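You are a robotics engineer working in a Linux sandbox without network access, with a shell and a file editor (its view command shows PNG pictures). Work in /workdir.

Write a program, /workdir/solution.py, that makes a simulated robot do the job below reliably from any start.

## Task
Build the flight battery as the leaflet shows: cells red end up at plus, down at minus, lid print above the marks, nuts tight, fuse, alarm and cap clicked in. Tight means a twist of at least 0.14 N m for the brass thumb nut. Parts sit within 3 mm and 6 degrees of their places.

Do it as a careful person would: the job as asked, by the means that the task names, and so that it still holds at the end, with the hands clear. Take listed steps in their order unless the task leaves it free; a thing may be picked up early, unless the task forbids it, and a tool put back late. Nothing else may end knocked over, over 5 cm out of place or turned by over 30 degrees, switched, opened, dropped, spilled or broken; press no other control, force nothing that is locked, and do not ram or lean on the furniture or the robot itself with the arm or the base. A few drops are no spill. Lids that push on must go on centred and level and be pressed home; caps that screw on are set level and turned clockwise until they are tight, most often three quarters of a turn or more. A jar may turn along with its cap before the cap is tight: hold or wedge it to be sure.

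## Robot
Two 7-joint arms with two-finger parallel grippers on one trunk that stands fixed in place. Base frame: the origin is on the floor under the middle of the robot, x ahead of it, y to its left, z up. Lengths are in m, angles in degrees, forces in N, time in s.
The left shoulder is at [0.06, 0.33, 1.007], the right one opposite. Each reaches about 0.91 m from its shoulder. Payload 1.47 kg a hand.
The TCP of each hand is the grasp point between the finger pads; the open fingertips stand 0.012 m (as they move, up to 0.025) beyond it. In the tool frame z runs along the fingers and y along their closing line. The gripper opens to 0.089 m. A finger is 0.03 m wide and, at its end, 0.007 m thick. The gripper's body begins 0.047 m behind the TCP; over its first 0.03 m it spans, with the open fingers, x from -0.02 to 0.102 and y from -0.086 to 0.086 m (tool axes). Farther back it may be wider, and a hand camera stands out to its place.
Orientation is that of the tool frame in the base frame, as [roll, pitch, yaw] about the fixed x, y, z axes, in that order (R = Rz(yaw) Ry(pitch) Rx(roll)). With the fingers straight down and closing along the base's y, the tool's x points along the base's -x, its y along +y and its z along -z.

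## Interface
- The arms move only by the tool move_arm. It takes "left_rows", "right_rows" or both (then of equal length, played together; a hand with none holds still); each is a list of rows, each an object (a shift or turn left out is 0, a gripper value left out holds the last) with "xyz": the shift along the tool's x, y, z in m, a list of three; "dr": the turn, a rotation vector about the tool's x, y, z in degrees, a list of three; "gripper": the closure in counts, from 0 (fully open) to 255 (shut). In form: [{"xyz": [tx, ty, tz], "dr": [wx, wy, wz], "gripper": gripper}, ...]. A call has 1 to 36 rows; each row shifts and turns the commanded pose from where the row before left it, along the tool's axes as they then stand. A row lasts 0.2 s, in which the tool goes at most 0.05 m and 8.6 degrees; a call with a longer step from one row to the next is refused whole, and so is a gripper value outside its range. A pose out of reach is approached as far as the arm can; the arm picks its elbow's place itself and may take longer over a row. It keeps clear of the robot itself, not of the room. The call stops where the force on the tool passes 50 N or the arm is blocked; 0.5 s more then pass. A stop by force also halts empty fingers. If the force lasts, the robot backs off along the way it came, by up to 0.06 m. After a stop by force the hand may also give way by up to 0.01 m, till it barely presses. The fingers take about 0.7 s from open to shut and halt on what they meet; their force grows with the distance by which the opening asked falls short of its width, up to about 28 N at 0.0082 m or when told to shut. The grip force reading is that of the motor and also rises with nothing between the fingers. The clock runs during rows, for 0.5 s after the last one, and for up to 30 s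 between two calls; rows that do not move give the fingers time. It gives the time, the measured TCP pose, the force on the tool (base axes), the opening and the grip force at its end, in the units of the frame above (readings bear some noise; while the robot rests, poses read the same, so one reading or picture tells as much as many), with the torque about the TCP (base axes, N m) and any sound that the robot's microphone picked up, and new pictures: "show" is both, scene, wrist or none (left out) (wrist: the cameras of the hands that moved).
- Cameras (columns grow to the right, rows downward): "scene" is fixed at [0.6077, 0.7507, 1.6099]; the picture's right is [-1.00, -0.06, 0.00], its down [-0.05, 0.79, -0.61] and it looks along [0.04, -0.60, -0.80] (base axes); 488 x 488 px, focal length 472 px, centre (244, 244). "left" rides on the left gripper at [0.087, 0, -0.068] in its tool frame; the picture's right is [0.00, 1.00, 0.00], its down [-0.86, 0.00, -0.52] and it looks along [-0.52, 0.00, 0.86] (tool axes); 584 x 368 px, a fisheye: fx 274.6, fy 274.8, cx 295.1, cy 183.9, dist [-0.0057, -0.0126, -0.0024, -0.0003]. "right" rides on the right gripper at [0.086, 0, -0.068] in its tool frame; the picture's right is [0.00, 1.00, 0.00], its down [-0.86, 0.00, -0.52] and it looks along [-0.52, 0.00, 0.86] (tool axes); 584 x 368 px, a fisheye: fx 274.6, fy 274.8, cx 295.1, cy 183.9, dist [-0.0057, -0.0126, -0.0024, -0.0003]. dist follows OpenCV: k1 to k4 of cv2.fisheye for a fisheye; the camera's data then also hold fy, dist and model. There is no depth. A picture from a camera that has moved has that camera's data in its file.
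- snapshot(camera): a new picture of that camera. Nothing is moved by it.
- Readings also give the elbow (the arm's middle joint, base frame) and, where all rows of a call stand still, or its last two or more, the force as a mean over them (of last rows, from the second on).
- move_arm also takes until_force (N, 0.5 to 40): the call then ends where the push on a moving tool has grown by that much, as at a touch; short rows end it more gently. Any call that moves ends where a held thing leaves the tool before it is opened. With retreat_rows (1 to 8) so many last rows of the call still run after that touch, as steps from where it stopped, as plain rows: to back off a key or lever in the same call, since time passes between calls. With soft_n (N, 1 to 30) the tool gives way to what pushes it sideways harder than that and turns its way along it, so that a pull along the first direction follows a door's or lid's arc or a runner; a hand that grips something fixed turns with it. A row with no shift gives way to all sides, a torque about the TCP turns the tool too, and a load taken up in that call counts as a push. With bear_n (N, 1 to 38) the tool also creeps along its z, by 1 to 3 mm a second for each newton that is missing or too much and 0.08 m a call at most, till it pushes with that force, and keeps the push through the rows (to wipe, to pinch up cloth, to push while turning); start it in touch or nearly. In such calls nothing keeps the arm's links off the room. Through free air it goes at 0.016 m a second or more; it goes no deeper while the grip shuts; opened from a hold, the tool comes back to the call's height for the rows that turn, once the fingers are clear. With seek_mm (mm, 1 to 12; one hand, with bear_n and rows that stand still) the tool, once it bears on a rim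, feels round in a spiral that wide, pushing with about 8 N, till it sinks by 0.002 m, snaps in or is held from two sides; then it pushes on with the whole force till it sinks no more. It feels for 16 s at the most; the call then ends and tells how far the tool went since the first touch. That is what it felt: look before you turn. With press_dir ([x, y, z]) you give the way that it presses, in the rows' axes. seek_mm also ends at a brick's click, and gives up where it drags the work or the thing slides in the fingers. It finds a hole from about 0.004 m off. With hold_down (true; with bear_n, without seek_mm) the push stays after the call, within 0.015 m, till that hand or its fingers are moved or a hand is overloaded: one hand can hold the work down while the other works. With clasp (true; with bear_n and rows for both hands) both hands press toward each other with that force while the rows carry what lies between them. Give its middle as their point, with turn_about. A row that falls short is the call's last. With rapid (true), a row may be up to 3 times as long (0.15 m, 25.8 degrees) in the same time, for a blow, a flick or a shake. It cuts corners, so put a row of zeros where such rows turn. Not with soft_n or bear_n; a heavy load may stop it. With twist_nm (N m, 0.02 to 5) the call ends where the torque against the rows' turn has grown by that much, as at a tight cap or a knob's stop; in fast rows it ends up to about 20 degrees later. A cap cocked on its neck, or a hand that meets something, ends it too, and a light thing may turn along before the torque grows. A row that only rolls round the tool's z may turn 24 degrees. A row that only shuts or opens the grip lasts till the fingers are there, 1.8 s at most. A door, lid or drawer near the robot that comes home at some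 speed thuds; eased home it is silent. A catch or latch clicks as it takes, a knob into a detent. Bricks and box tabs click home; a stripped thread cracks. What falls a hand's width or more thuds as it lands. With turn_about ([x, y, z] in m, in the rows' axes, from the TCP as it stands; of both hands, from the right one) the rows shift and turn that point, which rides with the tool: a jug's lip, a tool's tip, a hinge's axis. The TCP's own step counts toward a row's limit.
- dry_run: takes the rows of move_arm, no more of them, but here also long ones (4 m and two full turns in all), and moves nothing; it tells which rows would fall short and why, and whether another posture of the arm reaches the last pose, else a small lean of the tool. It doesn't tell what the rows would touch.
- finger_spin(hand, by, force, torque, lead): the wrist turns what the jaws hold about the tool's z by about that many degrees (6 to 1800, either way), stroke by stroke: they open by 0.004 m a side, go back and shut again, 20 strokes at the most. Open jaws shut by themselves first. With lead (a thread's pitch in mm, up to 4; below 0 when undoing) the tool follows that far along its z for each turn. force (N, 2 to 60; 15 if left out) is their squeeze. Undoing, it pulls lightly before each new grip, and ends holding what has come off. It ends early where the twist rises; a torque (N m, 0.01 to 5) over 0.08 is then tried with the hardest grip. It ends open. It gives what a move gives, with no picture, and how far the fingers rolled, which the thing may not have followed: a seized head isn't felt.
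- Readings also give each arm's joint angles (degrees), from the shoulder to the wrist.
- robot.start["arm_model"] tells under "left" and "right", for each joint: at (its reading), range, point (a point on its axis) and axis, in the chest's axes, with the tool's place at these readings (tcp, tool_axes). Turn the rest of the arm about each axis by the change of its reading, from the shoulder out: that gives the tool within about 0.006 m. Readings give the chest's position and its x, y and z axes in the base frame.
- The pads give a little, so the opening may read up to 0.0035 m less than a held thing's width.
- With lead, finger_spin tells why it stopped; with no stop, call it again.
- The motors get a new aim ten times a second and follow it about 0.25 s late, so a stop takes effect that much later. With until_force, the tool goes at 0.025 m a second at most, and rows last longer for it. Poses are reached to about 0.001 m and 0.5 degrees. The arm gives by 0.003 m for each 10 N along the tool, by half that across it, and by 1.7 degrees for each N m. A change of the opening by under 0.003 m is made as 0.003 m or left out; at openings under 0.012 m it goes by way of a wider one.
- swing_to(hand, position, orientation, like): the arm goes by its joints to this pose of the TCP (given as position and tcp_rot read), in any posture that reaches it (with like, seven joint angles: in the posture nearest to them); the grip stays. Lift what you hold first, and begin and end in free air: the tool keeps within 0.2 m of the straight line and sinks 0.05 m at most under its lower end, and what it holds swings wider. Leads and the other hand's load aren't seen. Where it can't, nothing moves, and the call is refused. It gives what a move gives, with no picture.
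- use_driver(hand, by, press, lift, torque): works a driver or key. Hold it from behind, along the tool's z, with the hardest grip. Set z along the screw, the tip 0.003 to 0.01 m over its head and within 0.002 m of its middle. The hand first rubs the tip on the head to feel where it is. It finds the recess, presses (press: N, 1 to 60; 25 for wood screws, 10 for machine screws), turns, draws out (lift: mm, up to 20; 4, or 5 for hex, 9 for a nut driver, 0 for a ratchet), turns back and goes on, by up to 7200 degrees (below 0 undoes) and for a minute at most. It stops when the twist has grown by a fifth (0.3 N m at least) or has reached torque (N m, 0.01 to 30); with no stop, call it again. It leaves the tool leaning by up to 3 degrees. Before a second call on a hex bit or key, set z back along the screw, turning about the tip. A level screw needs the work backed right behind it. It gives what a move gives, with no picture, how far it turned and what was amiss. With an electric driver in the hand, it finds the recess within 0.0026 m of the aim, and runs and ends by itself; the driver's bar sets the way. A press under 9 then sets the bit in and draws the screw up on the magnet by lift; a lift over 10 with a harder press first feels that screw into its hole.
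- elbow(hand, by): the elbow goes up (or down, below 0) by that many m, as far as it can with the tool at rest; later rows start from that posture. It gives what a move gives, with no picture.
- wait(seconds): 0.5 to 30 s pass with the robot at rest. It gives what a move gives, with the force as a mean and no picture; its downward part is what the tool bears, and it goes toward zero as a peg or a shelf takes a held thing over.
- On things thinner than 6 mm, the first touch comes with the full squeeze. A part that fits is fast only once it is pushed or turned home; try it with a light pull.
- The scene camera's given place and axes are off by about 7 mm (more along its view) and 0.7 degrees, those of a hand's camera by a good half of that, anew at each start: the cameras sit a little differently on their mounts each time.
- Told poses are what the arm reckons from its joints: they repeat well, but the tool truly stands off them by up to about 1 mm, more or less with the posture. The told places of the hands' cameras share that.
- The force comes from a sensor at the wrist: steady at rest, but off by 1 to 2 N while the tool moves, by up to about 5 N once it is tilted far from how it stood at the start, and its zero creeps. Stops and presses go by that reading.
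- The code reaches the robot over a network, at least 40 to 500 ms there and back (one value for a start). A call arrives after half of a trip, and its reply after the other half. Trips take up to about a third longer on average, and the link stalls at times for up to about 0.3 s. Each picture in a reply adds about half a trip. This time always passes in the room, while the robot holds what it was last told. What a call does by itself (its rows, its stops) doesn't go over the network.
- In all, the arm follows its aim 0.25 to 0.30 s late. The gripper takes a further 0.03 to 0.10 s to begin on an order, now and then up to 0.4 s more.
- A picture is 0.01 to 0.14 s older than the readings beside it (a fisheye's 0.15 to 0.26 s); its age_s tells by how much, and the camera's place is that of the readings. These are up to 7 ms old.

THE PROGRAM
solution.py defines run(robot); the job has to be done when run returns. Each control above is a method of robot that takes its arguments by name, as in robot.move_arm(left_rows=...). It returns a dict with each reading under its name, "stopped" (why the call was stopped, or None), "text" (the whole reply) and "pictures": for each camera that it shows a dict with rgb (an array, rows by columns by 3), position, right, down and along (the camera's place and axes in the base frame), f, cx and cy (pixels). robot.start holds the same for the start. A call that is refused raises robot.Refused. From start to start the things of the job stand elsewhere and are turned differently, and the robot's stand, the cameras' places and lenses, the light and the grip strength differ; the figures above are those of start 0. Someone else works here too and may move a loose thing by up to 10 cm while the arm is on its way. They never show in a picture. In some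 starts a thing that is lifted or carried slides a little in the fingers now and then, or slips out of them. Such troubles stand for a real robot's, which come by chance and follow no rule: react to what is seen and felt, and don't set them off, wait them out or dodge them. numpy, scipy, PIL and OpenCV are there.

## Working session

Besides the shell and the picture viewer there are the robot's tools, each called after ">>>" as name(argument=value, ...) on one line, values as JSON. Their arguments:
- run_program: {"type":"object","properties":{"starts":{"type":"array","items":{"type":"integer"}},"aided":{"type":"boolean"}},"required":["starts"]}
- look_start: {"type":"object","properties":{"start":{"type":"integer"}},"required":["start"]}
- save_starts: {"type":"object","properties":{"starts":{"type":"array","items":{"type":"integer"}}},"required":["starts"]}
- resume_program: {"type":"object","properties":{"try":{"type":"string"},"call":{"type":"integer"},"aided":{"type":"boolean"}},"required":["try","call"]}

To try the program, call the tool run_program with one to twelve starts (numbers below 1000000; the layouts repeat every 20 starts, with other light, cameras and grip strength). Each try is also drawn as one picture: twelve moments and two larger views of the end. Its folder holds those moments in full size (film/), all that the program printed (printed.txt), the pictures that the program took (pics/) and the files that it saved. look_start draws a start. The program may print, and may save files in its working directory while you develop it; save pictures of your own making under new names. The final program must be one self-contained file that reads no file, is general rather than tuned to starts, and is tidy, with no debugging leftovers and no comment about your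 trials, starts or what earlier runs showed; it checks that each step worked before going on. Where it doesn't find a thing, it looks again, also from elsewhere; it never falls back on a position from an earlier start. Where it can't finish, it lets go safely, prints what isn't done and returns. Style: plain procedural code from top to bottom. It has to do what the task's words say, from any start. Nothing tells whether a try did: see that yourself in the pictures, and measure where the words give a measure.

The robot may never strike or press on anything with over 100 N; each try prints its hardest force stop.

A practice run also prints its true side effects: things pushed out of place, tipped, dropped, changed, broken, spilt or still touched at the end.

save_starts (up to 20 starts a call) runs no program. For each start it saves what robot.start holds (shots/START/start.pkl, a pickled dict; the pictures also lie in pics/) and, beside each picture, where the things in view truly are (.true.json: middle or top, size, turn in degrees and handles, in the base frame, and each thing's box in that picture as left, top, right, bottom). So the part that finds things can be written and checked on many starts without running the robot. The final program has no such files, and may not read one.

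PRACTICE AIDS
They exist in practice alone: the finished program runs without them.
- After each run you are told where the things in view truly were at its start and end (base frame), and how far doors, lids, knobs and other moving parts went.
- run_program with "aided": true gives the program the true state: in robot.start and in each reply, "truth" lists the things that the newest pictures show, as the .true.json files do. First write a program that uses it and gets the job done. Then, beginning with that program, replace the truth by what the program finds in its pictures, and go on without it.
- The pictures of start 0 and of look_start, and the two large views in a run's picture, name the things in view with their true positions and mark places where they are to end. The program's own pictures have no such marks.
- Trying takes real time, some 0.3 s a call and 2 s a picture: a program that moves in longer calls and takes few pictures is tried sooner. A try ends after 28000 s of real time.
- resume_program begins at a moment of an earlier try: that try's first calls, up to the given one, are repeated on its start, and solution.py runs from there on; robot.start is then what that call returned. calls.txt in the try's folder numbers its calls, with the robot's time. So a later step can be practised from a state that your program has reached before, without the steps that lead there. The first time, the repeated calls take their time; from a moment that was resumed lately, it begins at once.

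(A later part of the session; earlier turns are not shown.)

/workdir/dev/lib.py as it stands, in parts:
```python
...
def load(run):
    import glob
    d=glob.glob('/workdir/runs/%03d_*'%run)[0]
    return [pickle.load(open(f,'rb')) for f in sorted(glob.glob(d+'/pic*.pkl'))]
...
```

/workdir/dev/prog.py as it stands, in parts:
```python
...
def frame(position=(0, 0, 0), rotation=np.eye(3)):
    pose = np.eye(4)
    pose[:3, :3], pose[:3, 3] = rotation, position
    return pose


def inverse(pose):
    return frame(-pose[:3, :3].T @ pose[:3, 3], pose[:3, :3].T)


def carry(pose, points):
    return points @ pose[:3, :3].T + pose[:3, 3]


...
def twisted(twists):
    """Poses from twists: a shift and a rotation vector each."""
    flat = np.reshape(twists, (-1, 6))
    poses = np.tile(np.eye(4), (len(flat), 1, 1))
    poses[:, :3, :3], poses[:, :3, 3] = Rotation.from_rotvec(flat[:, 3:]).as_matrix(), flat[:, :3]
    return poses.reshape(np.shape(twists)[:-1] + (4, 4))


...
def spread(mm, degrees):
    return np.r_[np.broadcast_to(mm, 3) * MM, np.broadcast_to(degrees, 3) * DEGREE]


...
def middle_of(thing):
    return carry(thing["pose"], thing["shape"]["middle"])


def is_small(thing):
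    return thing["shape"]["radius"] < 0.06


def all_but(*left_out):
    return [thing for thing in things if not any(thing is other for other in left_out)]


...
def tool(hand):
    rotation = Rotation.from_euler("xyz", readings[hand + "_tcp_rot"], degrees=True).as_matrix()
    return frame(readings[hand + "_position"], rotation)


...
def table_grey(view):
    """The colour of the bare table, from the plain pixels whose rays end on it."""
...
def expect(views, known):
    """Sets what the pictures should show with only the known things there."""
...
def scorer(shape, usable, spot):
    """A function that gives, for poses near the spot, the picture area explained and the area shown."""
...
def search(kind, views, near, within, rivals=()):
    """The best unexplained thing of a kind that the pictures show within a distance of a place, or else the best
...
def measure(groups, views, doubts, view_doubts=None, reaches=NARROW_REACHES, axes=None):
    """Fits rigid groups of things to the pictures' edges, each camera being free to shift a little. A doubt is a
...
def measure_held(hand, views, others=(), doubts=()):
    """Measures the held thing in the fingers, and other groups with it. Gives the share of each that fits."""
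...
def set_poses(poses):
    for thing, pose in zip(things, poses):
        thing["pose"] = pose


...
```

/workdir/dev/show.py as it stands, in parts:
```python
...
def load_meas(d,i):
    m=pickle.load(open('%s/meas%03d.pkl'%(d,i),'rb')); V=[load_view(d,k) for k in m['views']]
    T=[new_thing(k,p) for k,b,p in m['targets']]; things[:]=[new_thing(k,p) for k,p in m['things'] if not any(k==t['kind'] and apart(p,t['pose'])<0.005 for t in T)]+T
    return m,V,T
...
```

View /workdir/dev/a.png

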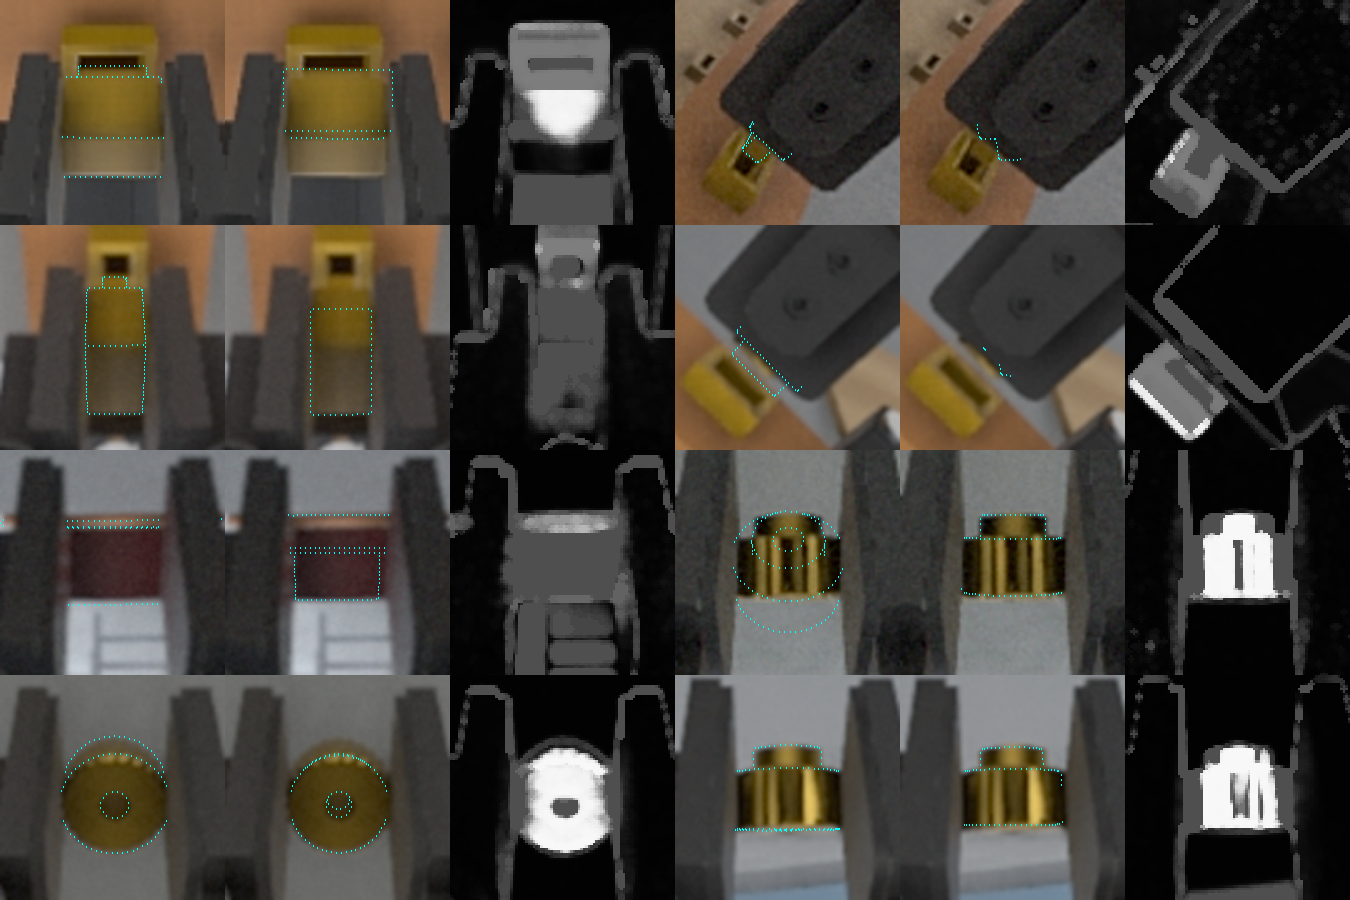

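```bash
cd /workdir/dev; cat > t56.py <<'EOF'
# held-part measuring: recovery from synthetic slides. python3 t56.py [kinds]
from show import *
import re, prog as P, collections, time
def cases(per):
    out=collections.defaultdict(list)
    for d in sorted(glob.glob('/workdir/runs/03[478]_*'),reverse=True):
        L=open(d+'/log.txt').readlines(); seen=set()
        for i,l in enumerate(L):
            m=re.search(r'> lower_in\(.*seat\((\w+)',l)
            if not m or m[1] in seen: continue
            j=next((k for k in range(i,len(L)) if '< insert' in L[k] or 'SETBACK' in L[k]),None)
            if j is None or 'SETBACK' in L[j]: continue
            blk=L[i:j]; e=next(k for k,x in enumerate(blk) if '< lower_in' in x); blk=blk[:e]
            ms=[(int(x[1]),int(x[2])/(int(x[3])+5)) for y in blk if (x:=re.search(r'measure#(\d+) measure_held \w+ (\d+)/(\d+)',y))]
            if len(ms)>2 or (m[1] in SOCKETS and not any('snap' in x or 'click' in x for x in blk)) or (m[1] not in SOCKETS and sum('< height_over' in x for x in blk)>1): continue
            seen.add(m[1]); out[m[1]].append((d,max(ms,key=lambda x:x[1])[0]))
    return {k:v[:per] for k,v in out.items()}
def setup(d,i):
    m,V,T=load_meas(d,i); t=T[0]; hand=V[0]['hand']; tp=V[0]['hands'][0]['pose']
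    readings[hand+'_position']=tp[:3,3]; readings[hand+'_tcp_rot']=Rotation.from_matrix(tp[:3,:3]).as_euler('xyz',degrees=True)
    group=[T[1]]+[x for x in things if x['kind'] in m['riders'][1] and x is not T[1]]
    return V,t,hand,tp,group
P.centred=lambda pose,grip:pose
def trial(V,t,hand,tp,group,slide,start=None):
    saved=[x['pose'] for x in things]; true=t['pose']; pads=frame(0.015*Z)
    holding[hand]={'thing':t,'grip':None,'pose':pads@twisted(slide)@inverse(pads)@inverse(tp)@(true if start is None else start)}
    sh=P.measure_held(hand,V,[group],[PACK_DOUBT]); c=t['shape']['corners']
    err=np.linalg.norm(carry(true,c)-carry(t['pose'],c),axis=1).max()*1000; set_poses(saved); holding.clear(); return err,sh[0]
def main(kinds,per=8,n=5):
    C=cases(per)
    for k in kinds:
        rng=np.random.default_rng(1); E=[]
        for d,i in C[k]:
            S=setup(d,i); row=[]
            for j in range(n):
                a=rng.uniform(0,2*np.pi); r=rng.uniform(2,8)*MM*(j>0); w=rng.uniform(-1,1)*(j>0)*(20 if is_small(S[1]) else 8)*DEGREE
                row.append(trial(*S,np.array([r*np.cos(a),0,r*np.sin(a),0,w,0]))[0])
            E.append(row)
        E=np.array(E); print(k,'still',E[:,0].round(1),'slid: <1.5 %.2f <3 %.2f >6 %.2f'%((E[:,1:]<1.5).mean(),(E[:,1:]<3).mean(),(E[:,1:]>6).mean()),flush=True)
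if __name__=='__main__': main(sys.argv[1].split(','))
EOF
(time python3 t56.py cap,alarm,fuse,link) > /tmp/o1 2>&1 & python3 t56.py nut,cell,panel > /tmp/o2 2>&1; wait; cat /tmp/o1 /tmp/o2
```

```text
/workdir/dev/t56.py:40: UserWarning: Gimbal lock detected. Setting third angle to zero since it is not possible to uniquely determine all angles.
  if __name__=='__main__': main(sys.argv[1].split(','))
cap still [0.3 0.2 0.2 0.2 0.2 0.3 0.3 0.4] slid: <1.5 0.34 <3 0.41 >6 0.47
alarm still [0.9 0.1 0.3 0.5 0.1 0.2 0.2 0.1] slid: <1.5 0.72 <3 0.84 >6 0.00
fuse still [0.3 0.2 0.4 0.5 0.1 0.3 0.3 0.2] slid: <1.5 0.53 <3 0.69 >6 0.09
link still [0.5 0.6 0.1 0.6 0.4 0.4 0.3 0.4] slid: <1.5 0.72 <3 0.88 >6 0.09

real	1m44.832s
user	1m41.130s
sys	0m1.485s
nut still [0.2 0.3 0.2 0.1 0.1 0.2 0.2 0.2] slid: <1.5 0.44 <3 0.62 >6 0.22
cell still [0.1 0.1 0.2 0.1 0.2 0.1 0.1 0.2] slid: <1.5 1.00 <3 1.00 >6 0.00
panel still [0.3 0.1 0.4 0.4 0.5 0.1 0.2 0.4] slid: <1.5 0.47 <3 0.78 >6 0.19
```

```bash
cd /workdir/dev; cat > t57.py <<'EOF'
import warnings; warnings.simplefilter('ignore')
from t56 import *
import t56, os
OPT=dict(shade=0.35,K=4,lam=0.5,prior=0.01,bad=0.3,wide=1.0); OPT.update(eval('dict(%s)'%(sys.argv[2] if len(sys.argv)>2 else '')))
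def likeness2(view):
    if "likeness" not in view:
        rgb = cv2.GaussianBlur(view["rgb"].astype(np.float32), (0, 0), 0.6) / table_grey(view)
        red, green, blue = np.log(np.moveaxis(rgb, 2, 0) + 0.1)
        light = np.log(rgb.max(2) + 0.01)
        layers = []
        for warm, cool, warm_spread, cool_spread, least, most in COLOURS.values():
            w=1
            if view.get('shade') and abs(warm)+abs(cool)>0.3 and cool!=-0.36: least*=OPT['shade']; w=OPT['wide']
            beyond = np.clip(light, float(np.log(least + 0.01)), float(np.log(most))) - light
            square = ((red - green - warm) / warm_spread/w) ** 2 + ((blue - green - cool) / cool_spread/w) ** 2
            layers.append((255 / (1 + (square + (beyond / 0.06) ** 2) / 8) ** 4).astype(np.uint8))
        view["likeness"] = np.array(layers)
    return view["likeness"]
P.likeness=likeness2
LOG=[]
def slides(steps,shift,angle):
    return twisted(np.array([(x * shift, 0, z * shift, 0, a * angle*DEGREE, 0) for x, z, a in product(steps, repeat=3)]))
def far(thing,one,other):
    c=thing['shape']['corners']; return np.linalg.norm(carry(one,c)-carry(other,c),axis=1).max()
def follow_slide(hand,views,expected):
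    thing, pads = holding[hand]["thing"], tool(hand) @ frame(0.015 * Z)
    views=[{**{k:v for k,v in view.items() if k!='likeness'},'camera':view['refined'],'shade':True} for view in views]
    expect(views, all_but(thing))
    score = scorer(thing["shape"], views, middle_of(thing))
    poses = pads @ slides(np.arange(-3,4),4*MM,12) @ inverse(pads) @ expected
    kept=[]
    for pose in poses[np.argsort(-score(poses)[0])]:
        if len(kept)<OPT['K'] and all(far(thing,pose,o)>6*MM for o in kept): kept.append(pose)
    res=[]; first=thing['pose']
    for k,pose in enumerate([first]+kept):
        for shift,angle in ((2*MM,4),(1*MM,1.5)) if k else ():
            poses=pads@slides(np.arange(-2,3) if shift>MM else np.arange(-1,2),shift,angle)@inverse(pads)@pose; pose=poses[score(poses)[0].argmax()]
        thing['pose']=pose
        (good,count),=measure([[thing]],views,[HELD_DOUBT*OPT.get('free',1)],[spread(0.15,0.05)]*len(views),OPT.get('reach',NARROW_REACHES),[tool(hand)[:3,:3]])
        res.append((good,count,score(thing['pose'][None])[0][0],far(thing,thing['pose'],expected)/MM,thing['pose']))
    most=max(r[1] for r in res)+5
    merit=[(g-OPT['bad']*c)/most+OPT['lam']*e-min(OPT['prior']*d,0.25) for g,c,e,d,_ in res]
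    LOG.append(res)
    thing['pose']=res[np.argmax(merit)][4]
    return np.argmax(merit)>0
def measure_held(hand, views, others=(), doubts=()):
    thing = holding[hand]["thing"]
    thing["pose"] = expected= tool(hand) @ holding[hand]["pose"]
    before = [other["pose"] for other in things]
    def fit(reaches):
        fits = measure([[thing], *others], views, [HELD_DOUBT, *doubts], VIEW_DOUBTS[:len(views)], reaches,[tool(hand)[:3, :3]] + [np.eye(3)] * len(others))
        return fits[:, 0] / (fits[:, 1] + 5)
    shares=fit(WIDE_REACHES)
    if follow_slide(hand,views,expected): shares=fit(WIDE_REACHES[1:])
    holding[hand]["pose"] = inverse(tool(hand)) @ thing["pose"]
    return shares
P.measure_held=measure_held
tr=t56.trial; DATA=[]
def trial(V,t,*a):
    true=t['pose']; r=tr(V,t,*a); DATA.append((t['kind'],not a[3].any(),[(g,c,e,d,far(t,p,true)/MM) for g,c,e,d,p in LOG[-1]])); return r
t56.trial=trial
if __name__=='__main__':
    main(sys.argv[1].split(',')); pickle.dump(DATA,open('/tmp/d_%s.pkl'%sys.argv[1],'wb'))
    for k in sys.argv[1].split(','): print(k,'oracle <1.5 %.2f <3 %.2f'%tuple(np.mean([min(x[4] for x in r)<lim for kk,s,r in DATA if kk==k and not s]) for lim in(1.5,3)))
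EOF
(time python3 t57.py cap,alarm,fuse,link) > /tmp/o1 2>&1 & python3 t57.py nut,cell,panel > /tmp/o2 2>&1; wait; cat /tmp/o1 /tmp/o2
```

```text
cap still [0.4 0.1 0.4 0.3 0.2 0.3 0.3 0.7] slid: <1.5 0.78 <3 0.84 >6 0.06
alarm still [1.1 0.1 0.5 0.5 0.1 0.3 0.3 0.2] slid: <1.5 0.88 <3 0.91 >6 0.00
fuse still [0.4 0.3 0.5 0.8 0.2 0.3 0.3 0.3] slid: <1.5 0.72 <3 0.81 >6 0.06
link still [0.4 0.7 0.1 0.6 0.3 0.4 0.4 0.2] slid: <1.5 0.53 <3 0.69 >6 0.12
cap oracle <1.5 0.75 <3 0.84
alarm oracle <1.5 0.78 <3 0.91
fuse oracle <1.5 0.69 <3 0.94
link oracle <1.5 0.62 <3 0.88

real	1m36.348s
user	1m34.937s
sys	0m0.589s
nut still [0.3 0.6 0.2 0.3 0.2 1.4 0.2 0.2] slid: <1.5 0.75 <3 0.91 >6 0.06
cell still [0.1 0.2 0.2 0.2 0.3 0.2 0.1 0.1] slid: <1.5 1.00 <3 1.00 >6 0.00
panel still [0.4 0.1 0.4 0.3 0.6 0.2 0.3 0.5] slid: <1.5 0.59 <3 0.81 >6 0.16
nut oracle <1.5 0.91 <3 1.00
cell oracle <1.5 0.97 <3 1.00
panel oracle <1.5 0.50 <3 0.75
```

```bash
cd /workdir/dev; cat > t58.py <<'EOF'
import pickle,glob,numpy as np,itertools
D=[x for f in glob.glob('/tmp/d_*.pkl') for x in pickle.load(open(f,'rb'))]
def ev(lam,prior,bad,cap=0.25,by=False):
    out={}
    for k,still,R in D:
        R=np.array(R); most=R[:,1].max()+5
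        m=(R[:,0]-bad*R[:,1])/most+lam*R[:,2]-np.minimum(prior*R[:,3],cap)
        out.setdefault((k if by else '',still),[]).append(R[m.argmax(),4])
    return {k:(round(np.mean(np.array(v)<1.5),2),round(np.mean(np.array(v)<3),2)) for k,v in out.items()}
res=[]
for p in itertools.product((0,0.25,0.5,1,2),(0,0.005,0.01,0.02),(0.1,0.3,0.5)):
    r=ev(*p); res.append((sum(r['',False])+2*sum(r['',True]),p,r['',False],r['',True]))
for r in sorted(res,reverse=True)[:8]: print(r[1],*map(float,r[2]+r[3]))
print({k[0]:tuple(map(float,v)) for k,v in ev(*max(res)[1],by=True).items() if not k[1]})
EOF
python3 t58.py; (python3 t57.py cap,alarm,fuse,link wide=1.5) > /tmp/o1 2>&1 & python3 t57.py nut,cell,panel wide=1.5 > /tmp/o2 2>&1; wait; cat /tmp/o1 /tmp/o2; python3 t58.py
```

```text
(1, 0.02, 0.5) 0.69 0.83 0.96 1.0
(1, 0.01, 0.5) 0.69 0.83 0.96 1.0
(1, 0.01, 0.3) 0.69 0.83 0.96 1.0
(0.5, 0.01, 0.5) 0.69 0.83 0.96 1.0
(0.5, 0.005, 0.5) 0.69 0.83 0.96 1.0
(0.5, 0.005, 0.3) 0.69 0.83 0.96 1.0
(0.25, 0.005, 0.5) 0.69 0.83 0.96 1.0
(0.5, 0.01, 0.3) 0.68 0.82 0.96 1.0
{'cap': (0.66, 0.75), 'alarm': (0.75, 0.91), 'fuse': (0.66, 0.81), 'link': (0.56, 0.69), 'nut': (0.72, 0.94), 'cell': (0.97, 1.0), 'panel': (0.5, 0.72)}
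cap still [0.4 0.2 3.1 0.3 0.2 0.3 1.5 0.7] slid: <1.5 0.72 <3 0.81 >6 0.06
alarm still [1.1 0.1 0.5 0.5 0.1 0.3 0.3 0.2] slid: <1.5 0.84 <3 0.91 >6 0.00
fuse still [0.4 0.3 0.5 0.5 0.3 0.4 0.4 0.3] slid: <1.5 0.84 <3 0.91 >6 0.00
link still [0.4 0.7 0.1 0.6 0.3 0.4 0.4 0.2] slid: <1.5 0.44 <3 0.59 >6 0.25
cap oracle <1.5 0.72 <3 0.84
alarm oracle <1.5 0.78 <3 0.91
fuse oracle <1.5 0.72 <3 0.91
link oracle <1.5 0.50 <3 0.53
nut still [0.3 0.6 0.2 0.3 0.2 1.4 0.2 0.4] slid: <1.5 0.66 <3 0.78 >6 0.12
cell still [0.1 0.2 0.2 0.2 0.3 0.2 0.1 0.2] slid: <1.5 1.00 <3 1.00 >6 0.00
panel still [0.4 0.1 0.8 0.3 0.6 0.2 0.3 0.5] slid: <1.5 0.47 <3 0.69 >6 0.28
nut oracle <1.5 0.78 <3 0.91
cell oracle <1.5 0.97 <3 1.00
panel oracle <1.5 0.47 <3 0.69
(0.5, 0.005, 0.5) 0.65 0.79 0.96 0.98
(0.25, 0.005, 0.5) 0.65 0.79 0.96 0.98
(0.5, 0.01, 0.5) 0.64 0.79 0.96 0.98
(0.25, 0.01, 0.3) 0.64 0.79 0.96 0.98
(0, 0.02, 0.1) 0.64 0.79 0.96 0.98
(0, 0.01, 0.3) 0.64 0.79 0.96 0.98
(0.25, 0.01, 0.5) 0.63 0.79 0.96 0.98
(1, 0.02, 0.5) 0.63 0.78 0.96 0.98
{'cap': (0.56, 0.75), 'alarm': (0.75, 0.91), 'fuse': (0.72, 0.88), 'link': (0.44, 0.5), 'nut': (0.62, 0.84), 'cell': (0.97, 1.0), 'panel': (0.47, 0.69)}
```

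```bash
cd /workdir/dev; python3 - <<'EOF'
s=open('t57.py').read()
a=s.index("    poses = pads @ slides(np.arange(-3,4)"); b=s.index("        thing['pose']=pose\n")
s=s[:a]+'''    kept=[]
    for angle in OPT.get('angles',(-36,-24,-12,0,12,24,36)):
        poses=pads@twisted(np.array([(x*MM,0,z*MM,0,angle*DEGREE,0) for x,z in product(np.arange(-12,13,1.5),repeat=2)]))@inverse(pads)@expected
        kept.append(poses[score(poses)[0].argmax()])
    res=[]; first=thing['pose']
    for k,pose in enumerate([first]+kept):
'''+s[b:]
open('t59.py','w').write(s)
EOF
for o in "reach=(8,4,3,2,1.5)" "reach=(10,6,3,2,1.5),free=2,angles=(-30,-15,0,15,30)"; do (time python3 t59.py cap,alarm,fuse,link "$o") > /tmp/o1 2>&1 & python3 t59.py nut,cell,panel "$o" > /tmp/o2 2>&1; wait; cat /tmp/o1 /tmp/o2 | grep -v "^user\|^sys\|^$"; python3 t58.py | sed -n '1,3p;$p'; done
```

```text
cap still [0.2 0.2 0.9 0.3 0.2 0.3 0.3 0.4] slid: <1.5 0.91 <3 1.00 >6 0.00
alarm still [1.1 0.1 0.3 0.5 0.1 0.3 0.2 0.2] slid: <1.5 0.91 <3 0.94 >6 0.00
fuse still [0.4 0.3 0.5 0.8 0.3 0.3 0.3 0.3] slid: <1.5 1.00 <3 1.00 >6 0.00
link still [0.5 0.6 0.4 0.7 0.3 0.4 0.4 0.3] slid: <1.5 0.66 <3 0.72 >6 0.09
cap oracle <1.5 0.88 <3 0.97
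alarm oracle <1.5 0.97 <3 1.00
fuse oracle <1.5 0.97 <3 1.00
link oracle <1.5 0.72 <3 0.91
real	2m0.891s
nut still [0.2 0.5 0.2 0.3 0.2 1.5 0.2 0.4] slid: <1.5 0.84 <3 0.91 >6 0.00
cell still [0.1 0.2 0.2 0.2 0.2 0.2 0.1 0.2] slid: <1.5 1.00 <3 1.00 >6 0.00
panel still [0.4 0.1 0.7 0.6 0.5 0.4 0.3 0.5] slid: <1.5 0.53 <3 0.75 >6 0.19
nut oracle <1.5 0.91 <3 0.97
cell oracle <1.5 0.97 <3 1.00
panel oracle <1.5 0.50 <3 0.72
(1, 0.02, 0.1) 0.75 0.89 0.96 1.0
(0.5, 0.01, 0.3) 0.77 0.89 0.95 1.0
(1, 0.01, 0.1) 0.76 0.89 0.95 1.0
{'cap': (0.72, 0.97), 'alarm': (0.88, 0.94), 'fuse': (0.97, 1.0), 'link': (0.59, 0.69), 'nut': (0.69, 0.91), 'cell': (0.97, 1.0), 'panel': (0.47, 0.72)}
cap still [0.3 0.1 1.  0.4 1.9 0.4 0.4 0.5] slid: <1.5 0.94 <3 0.97 >6 0.00
alarm still [1.4 0.1 0.4 0.7 0.1 0.4 0.2 0.5] slid: <1.5 0.91 <3 0.97 >6 0.00
fuse still [0.4 0.3 0.6 0.8 0.3 0.3 0.4 0.4] slid: <1.5 0.97 <3 0.97 >6 0.00
link still [0.6 2.1 2.1 1.1 0.8 0.4 0.7 0.4] slid: <1.5 0.66 <3 0.88 >6 0.06
cap oracle <1.5 0.91 <3 0.97
alarm oracle <1.5 0.97 <3 0.97
fuse oracle <1.5 0.97 <3 1.00
link oracle <1.5 0.78 <3 1.00
real	1m50.156s
nut still [0.4 0.5 0.3 0.4 0.4 0.3 0.3 0.4] slid: <1.5 0.88 <3 0.91 >6 0.00
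cell still [0.1 0.3 0.3 0.2 0.3 0.2 0.2 0.3] slid: <1.5 1.00 <3 1.00 >6 0.00
panel still [0.9 0.2 0.8 0.3 0.9 0.3 0.6 0.5] slid: <1.5 0.62 <3 0.78 >6 0.16
nut oracle <1.5 0.91 <3 0.97
cell oracle <1.5 0.97 <3 1.00
panel oracle <1.5 0.56 <3 0.81
(2, 0.005, 0.1) 0.79 0.91 0.95 0.98
(1, 0.01, 0.5) 0.78 0.92 0.95 0.98
(2, 0.02, 0.5) 0.78 0.91 0.95 0.98
{'cap': (0.69, 0.94), 'alarm': (0.94, 0.97), 'fuse': (0.94, 0.97), 'link': (0.62, 0.84), 'nut': (0.84, 0.91), 'cell': (0.97, 1.0), 'panel': (0.5, 0.75)}
```

```bash
cd /workdir/dev; for f in ../runs/0{25,30,34,35,37,38}_*/log.txt; do [ -f $f ] && awk -v f=${f:8:12} '/> lower_in.*seat\((cap|alarm|fuse)/{match($0,/seat\([a-z]+/);k=substr($0,RSTART+5,RLENGTH-5);on=1;s=0} on&&/move_arm/{match($0,/F \[[^]]*\]/);split(substr($0,RSTART+3,RLENGTH-4),a,", "); if(a[3]+0>m)m=a[3]+0; if($0~/snap|click/)s=1} on&&/< press =/{h=$NF} on&&/< lower_in/{on=0; if(!s){print f,k,"no snap h",h,"F",m; w=1}else{L[k]=L[k]" "m}; m=0} w&&/< press_home|SETBACK/{print "     ",$3,$4,$5,$6,$7,$8; w=0}' $f; done; grep -h -B3 "heard: .*\(snap\|click\)" ../runs/03[78]_*/log.txt | grep -o "heard:.*" | sort | uniq -c; sed -n '/> lower_in.*fuse/,/SETBACK/p' ../runs/038_start708/log.txt | cut -c1-170 | tail -32
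```

```text
034_start411 cap no snap h 0.0025 F 28
      < press_home = True  
034_start413 alarm no snap h 0.0014 F 26.7
      < press_home = True  
035_start500 cap no snap h 0.0008 F 27.1
      < press_home = True  
037_start600 cap no snap h 0.0015 F 27.8
      < press_home = True  
037_start602 alarm no snap h 0.0011 F 28
      < press_home = True  
037_start618 cap no snap h 0.0001 F 30.1
      SETBACK insert the cap does not
038_start708 fuse no snap h 0.0004 F 26.3
      SETBACK press_home the fuse is not
038_start709 alarm no snap h 0.0006 F 28.3
      < press_home = True  
038_start711 cap no snap h -0.0025 F 30.4
      < press_home = False  
038_start713 alarm no snap h 0.0003 F 31.5
      < press_home = True  
     59 heard: snap
1312 2314   . move_arm left [684.7 376.2 819.4] F [-0.1, 0.4, 0.0] T [-0.05, -0.01, -0.02] w88.8  
1316 2319   views [(262, 'l')]
1319 2323   views [(263, 'l')]
1319 2323    < height_over(fuse[613.  131.9 862.4] up[0. 0. 1.] yaw-91.4 m0.81 f0.83 seat(fuse [-41.   0.  20.])) = 0.0008 
1319 2323    measure#178 sits fuse 294/338 d[ 0.24 -0.16 -0.29] r[ 0.  -0.7 -0.2]; lid 447/537 d[ 0.12 -0.   -0.12] r[-0.  0. -0.]
1319 2323    < height_over(fuse[613.3 132.  862.1] up[-0.    0.01  1.  ] yaw-91.7 m0.81 f0.83 seat(fuse [-41.   0.  20.])) = -0.0002 
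1319 2323   < sits(fuse[613.  131.9 862.4] up[0. 0. 1.] yaw-91.4 m0.81 f0.83 seat(fuse [-41.   0.  20.]) [[0.001, 0.001, 0.001, 0.0052, 0.0052, 0.0052],[0.001, 0.001, 0.0
1319 2323  < seen_to_sit(fuse[613.  131.9 862.4] up[0. 0. 1.] yaw-91.4 m0.81 f0.83 seat(fuse [-41.   0.  20.])) = True 
1319 2323 < check_plug = True 
1319 2323 > check_plug(alarm[612.   91.1 863.6] up[0. 0. 1.] yaw-91.5 m0.33 f0.80)
1320 2323   . move_arm left [584.8 116.6 925.4] F [-0.6, 0.2, 0.0] T [-0.01, -0.07, -0.07] w88.8  
1323 2327   views [(264, 'l')]
1327 2332   views [(265, 'l')]
1327 2332    < height_over(alarm[612.   91.1 863.6] up[0. 0. 1.] yaw-91.5 m0.33 f0.80 seat(alarm [ 0.  0. 20.])) = 0.0001 
1327 2332    measure#179 sits alarm 333/518 d[ 0.2  -0.54 -0.01] r[ 0.1 -0.3  0.1]; lid 450/562 d[ 0.42 -0.27 -0.01] r[-0.   0.   0.1]
1327 2332    < height_over(alarm[612.3  90.5 863.6] up[-0.  0.  1.] yaw-91.5 m0.33 f0.80 seat(alarm [ 0.  0. 20.])) = -0.0000 
1327 2332   < sits(alarm[612.   91.1 863.6] up[0. 0. 1.] yaw-91.5 m0.33 f0.80 seat(alarm [ 0.  0. 20.]) [[0.001, 0.001, 0.001, 0.0052, 0.0052, 0.0052],[0.001, 0.001, 0.00
1327 2332  < seen_to_sit(alarm[612.   91.1 863.6] up[0. 0. 1.] yaw-91.5 m0.33 f0.80 seat(alarm [ 0.  0. 20.])) = True 
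1327 2332 < check_plug = True 
1327 2332 > check_plug(cap[611.   52.1 860.6] up[-0.  0.  1.] yaw-91.5 m0.85 f0.77)
1328 2332   . move_arm left [590.9 115.1 926.6] F [-0.6, 1.8, 0.1] T [-0.2, -0.07, 0.08] w88.8  
1331 2336   views [(266, 'l')]
1335 2340   views [(267, 'l')]
1335 2340    < height_over(cap[611.   52.1 860.6] up[-0.  0.  1.] yaw-91.5 m0.85 f0.77 seat(cap [39.  0. 20.])) = -0.0000 
1335 2340    measure#180 sits cap 192/280 d[-0.04 -0.22  0.73] r[ 0.2 -1.8 -0.6]; lid 477/555 d[-0.04 -0.18 -0.21] r[ 0.  0. -0.]
1335 2340    < height_over(cap[611.5  51.5 861.4] up[-0.    0.03  1.  ] yaw-92.1 m0.85 f0.77 seat(cap [39.  0. 20.])) = 0.0010 
1335 2340   < sits(cap[611.   52.1 860.6] up[-0.  0.  1.] yaw-91.5 m0.85 f0.77 seat(cap [39.  0. 20.]) [[0.001, 0.001, 0.001, 0.0052, 0.0052, 0.0052],[0.001, 0.001, 0.001
1335 2340  < seen_to_sit(cap[611.   52.1 860.6] up[-0.  0.  1.] yaw-91.5 m0.85 f0.77 seat(cap [39.  0. 20.])) = True 
1335 2340 < check_plug = True 
1335 2340 > free_hands()
1337 2346 < free_hands = None 
1337 2346 END real 1671 cpu 252 mem 230
```

```bash
cd /workdir; ls dev dev/src; wc -l dev/src/*
```

```text
dev:
__pycache__
a.png
att.py
att2.py
att3.py
b.png
b.sh
brief.sh
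build.sh
c.png
c.sh
cache
cal6.pkl
colours.pkl
d.png
d1.py
d2.py
d3.py
d4.py
dbg.py
dims.py
drop.sh
drops.py
e1.py
ed.py
f0.txt
f0_old.txt
f1.txt
fake.py
fcal.pkl
finger.py
fitdims.py
full.sh
k.sh
kin.py
lib.py
off.py
prog.py
res.sh
res2.sh
sb.sh
sheet.py
sheet0.png
sheet1.png
sheet2.png
sheet3.png
sheet4.png
show.py
src
src_020
src_021
src_025
src_028
src_033
sw.py
t1.py
t10.py
t11.py
t12.py
t13.py
t14.py
t15.py
t16.py
t17.py
t18.py
t19.py
t2.py
t20.py
t21.py
t22.py
t23.py
t24.py
t25.py
t26.py
t27.py
t28.py
t29.py
t3.py
t30.py
t31.py
t32.py
t33.py
t34.py
t35.py
t36.py
t37.py
t38.py
t39.py
t4.py
t40.py
t41.py
t42.py
t43.py
t44.py
t45.py
t46.py
t47.py
t48.py
t49.py
t5.py
t50.py
t51.py
t52.py
t53.py
t54.py
t55.py
t56.py
t57.py
t58.py
t59.py
t6.py
t7.py
t8.py
t9.py
trace.txt
x1.py
x2.py
x3.py
x4.py
zb.py

dev/src:
a_geometry.py
b_shapes.py
c_vision.py
d_motion.py
e_grasps.py
f_handling.py
g_task.py
   250 dev/src/a_geometry.py
   149 dev/src/b_shapes.py
   530 dev/src/c_vision.py
   332 dev/src/d_motion.py
   300 dev/src/e_grasps.py
   468 dev/src/f_handling.py
   499 dev/src/g_task.py
  2528 total
```

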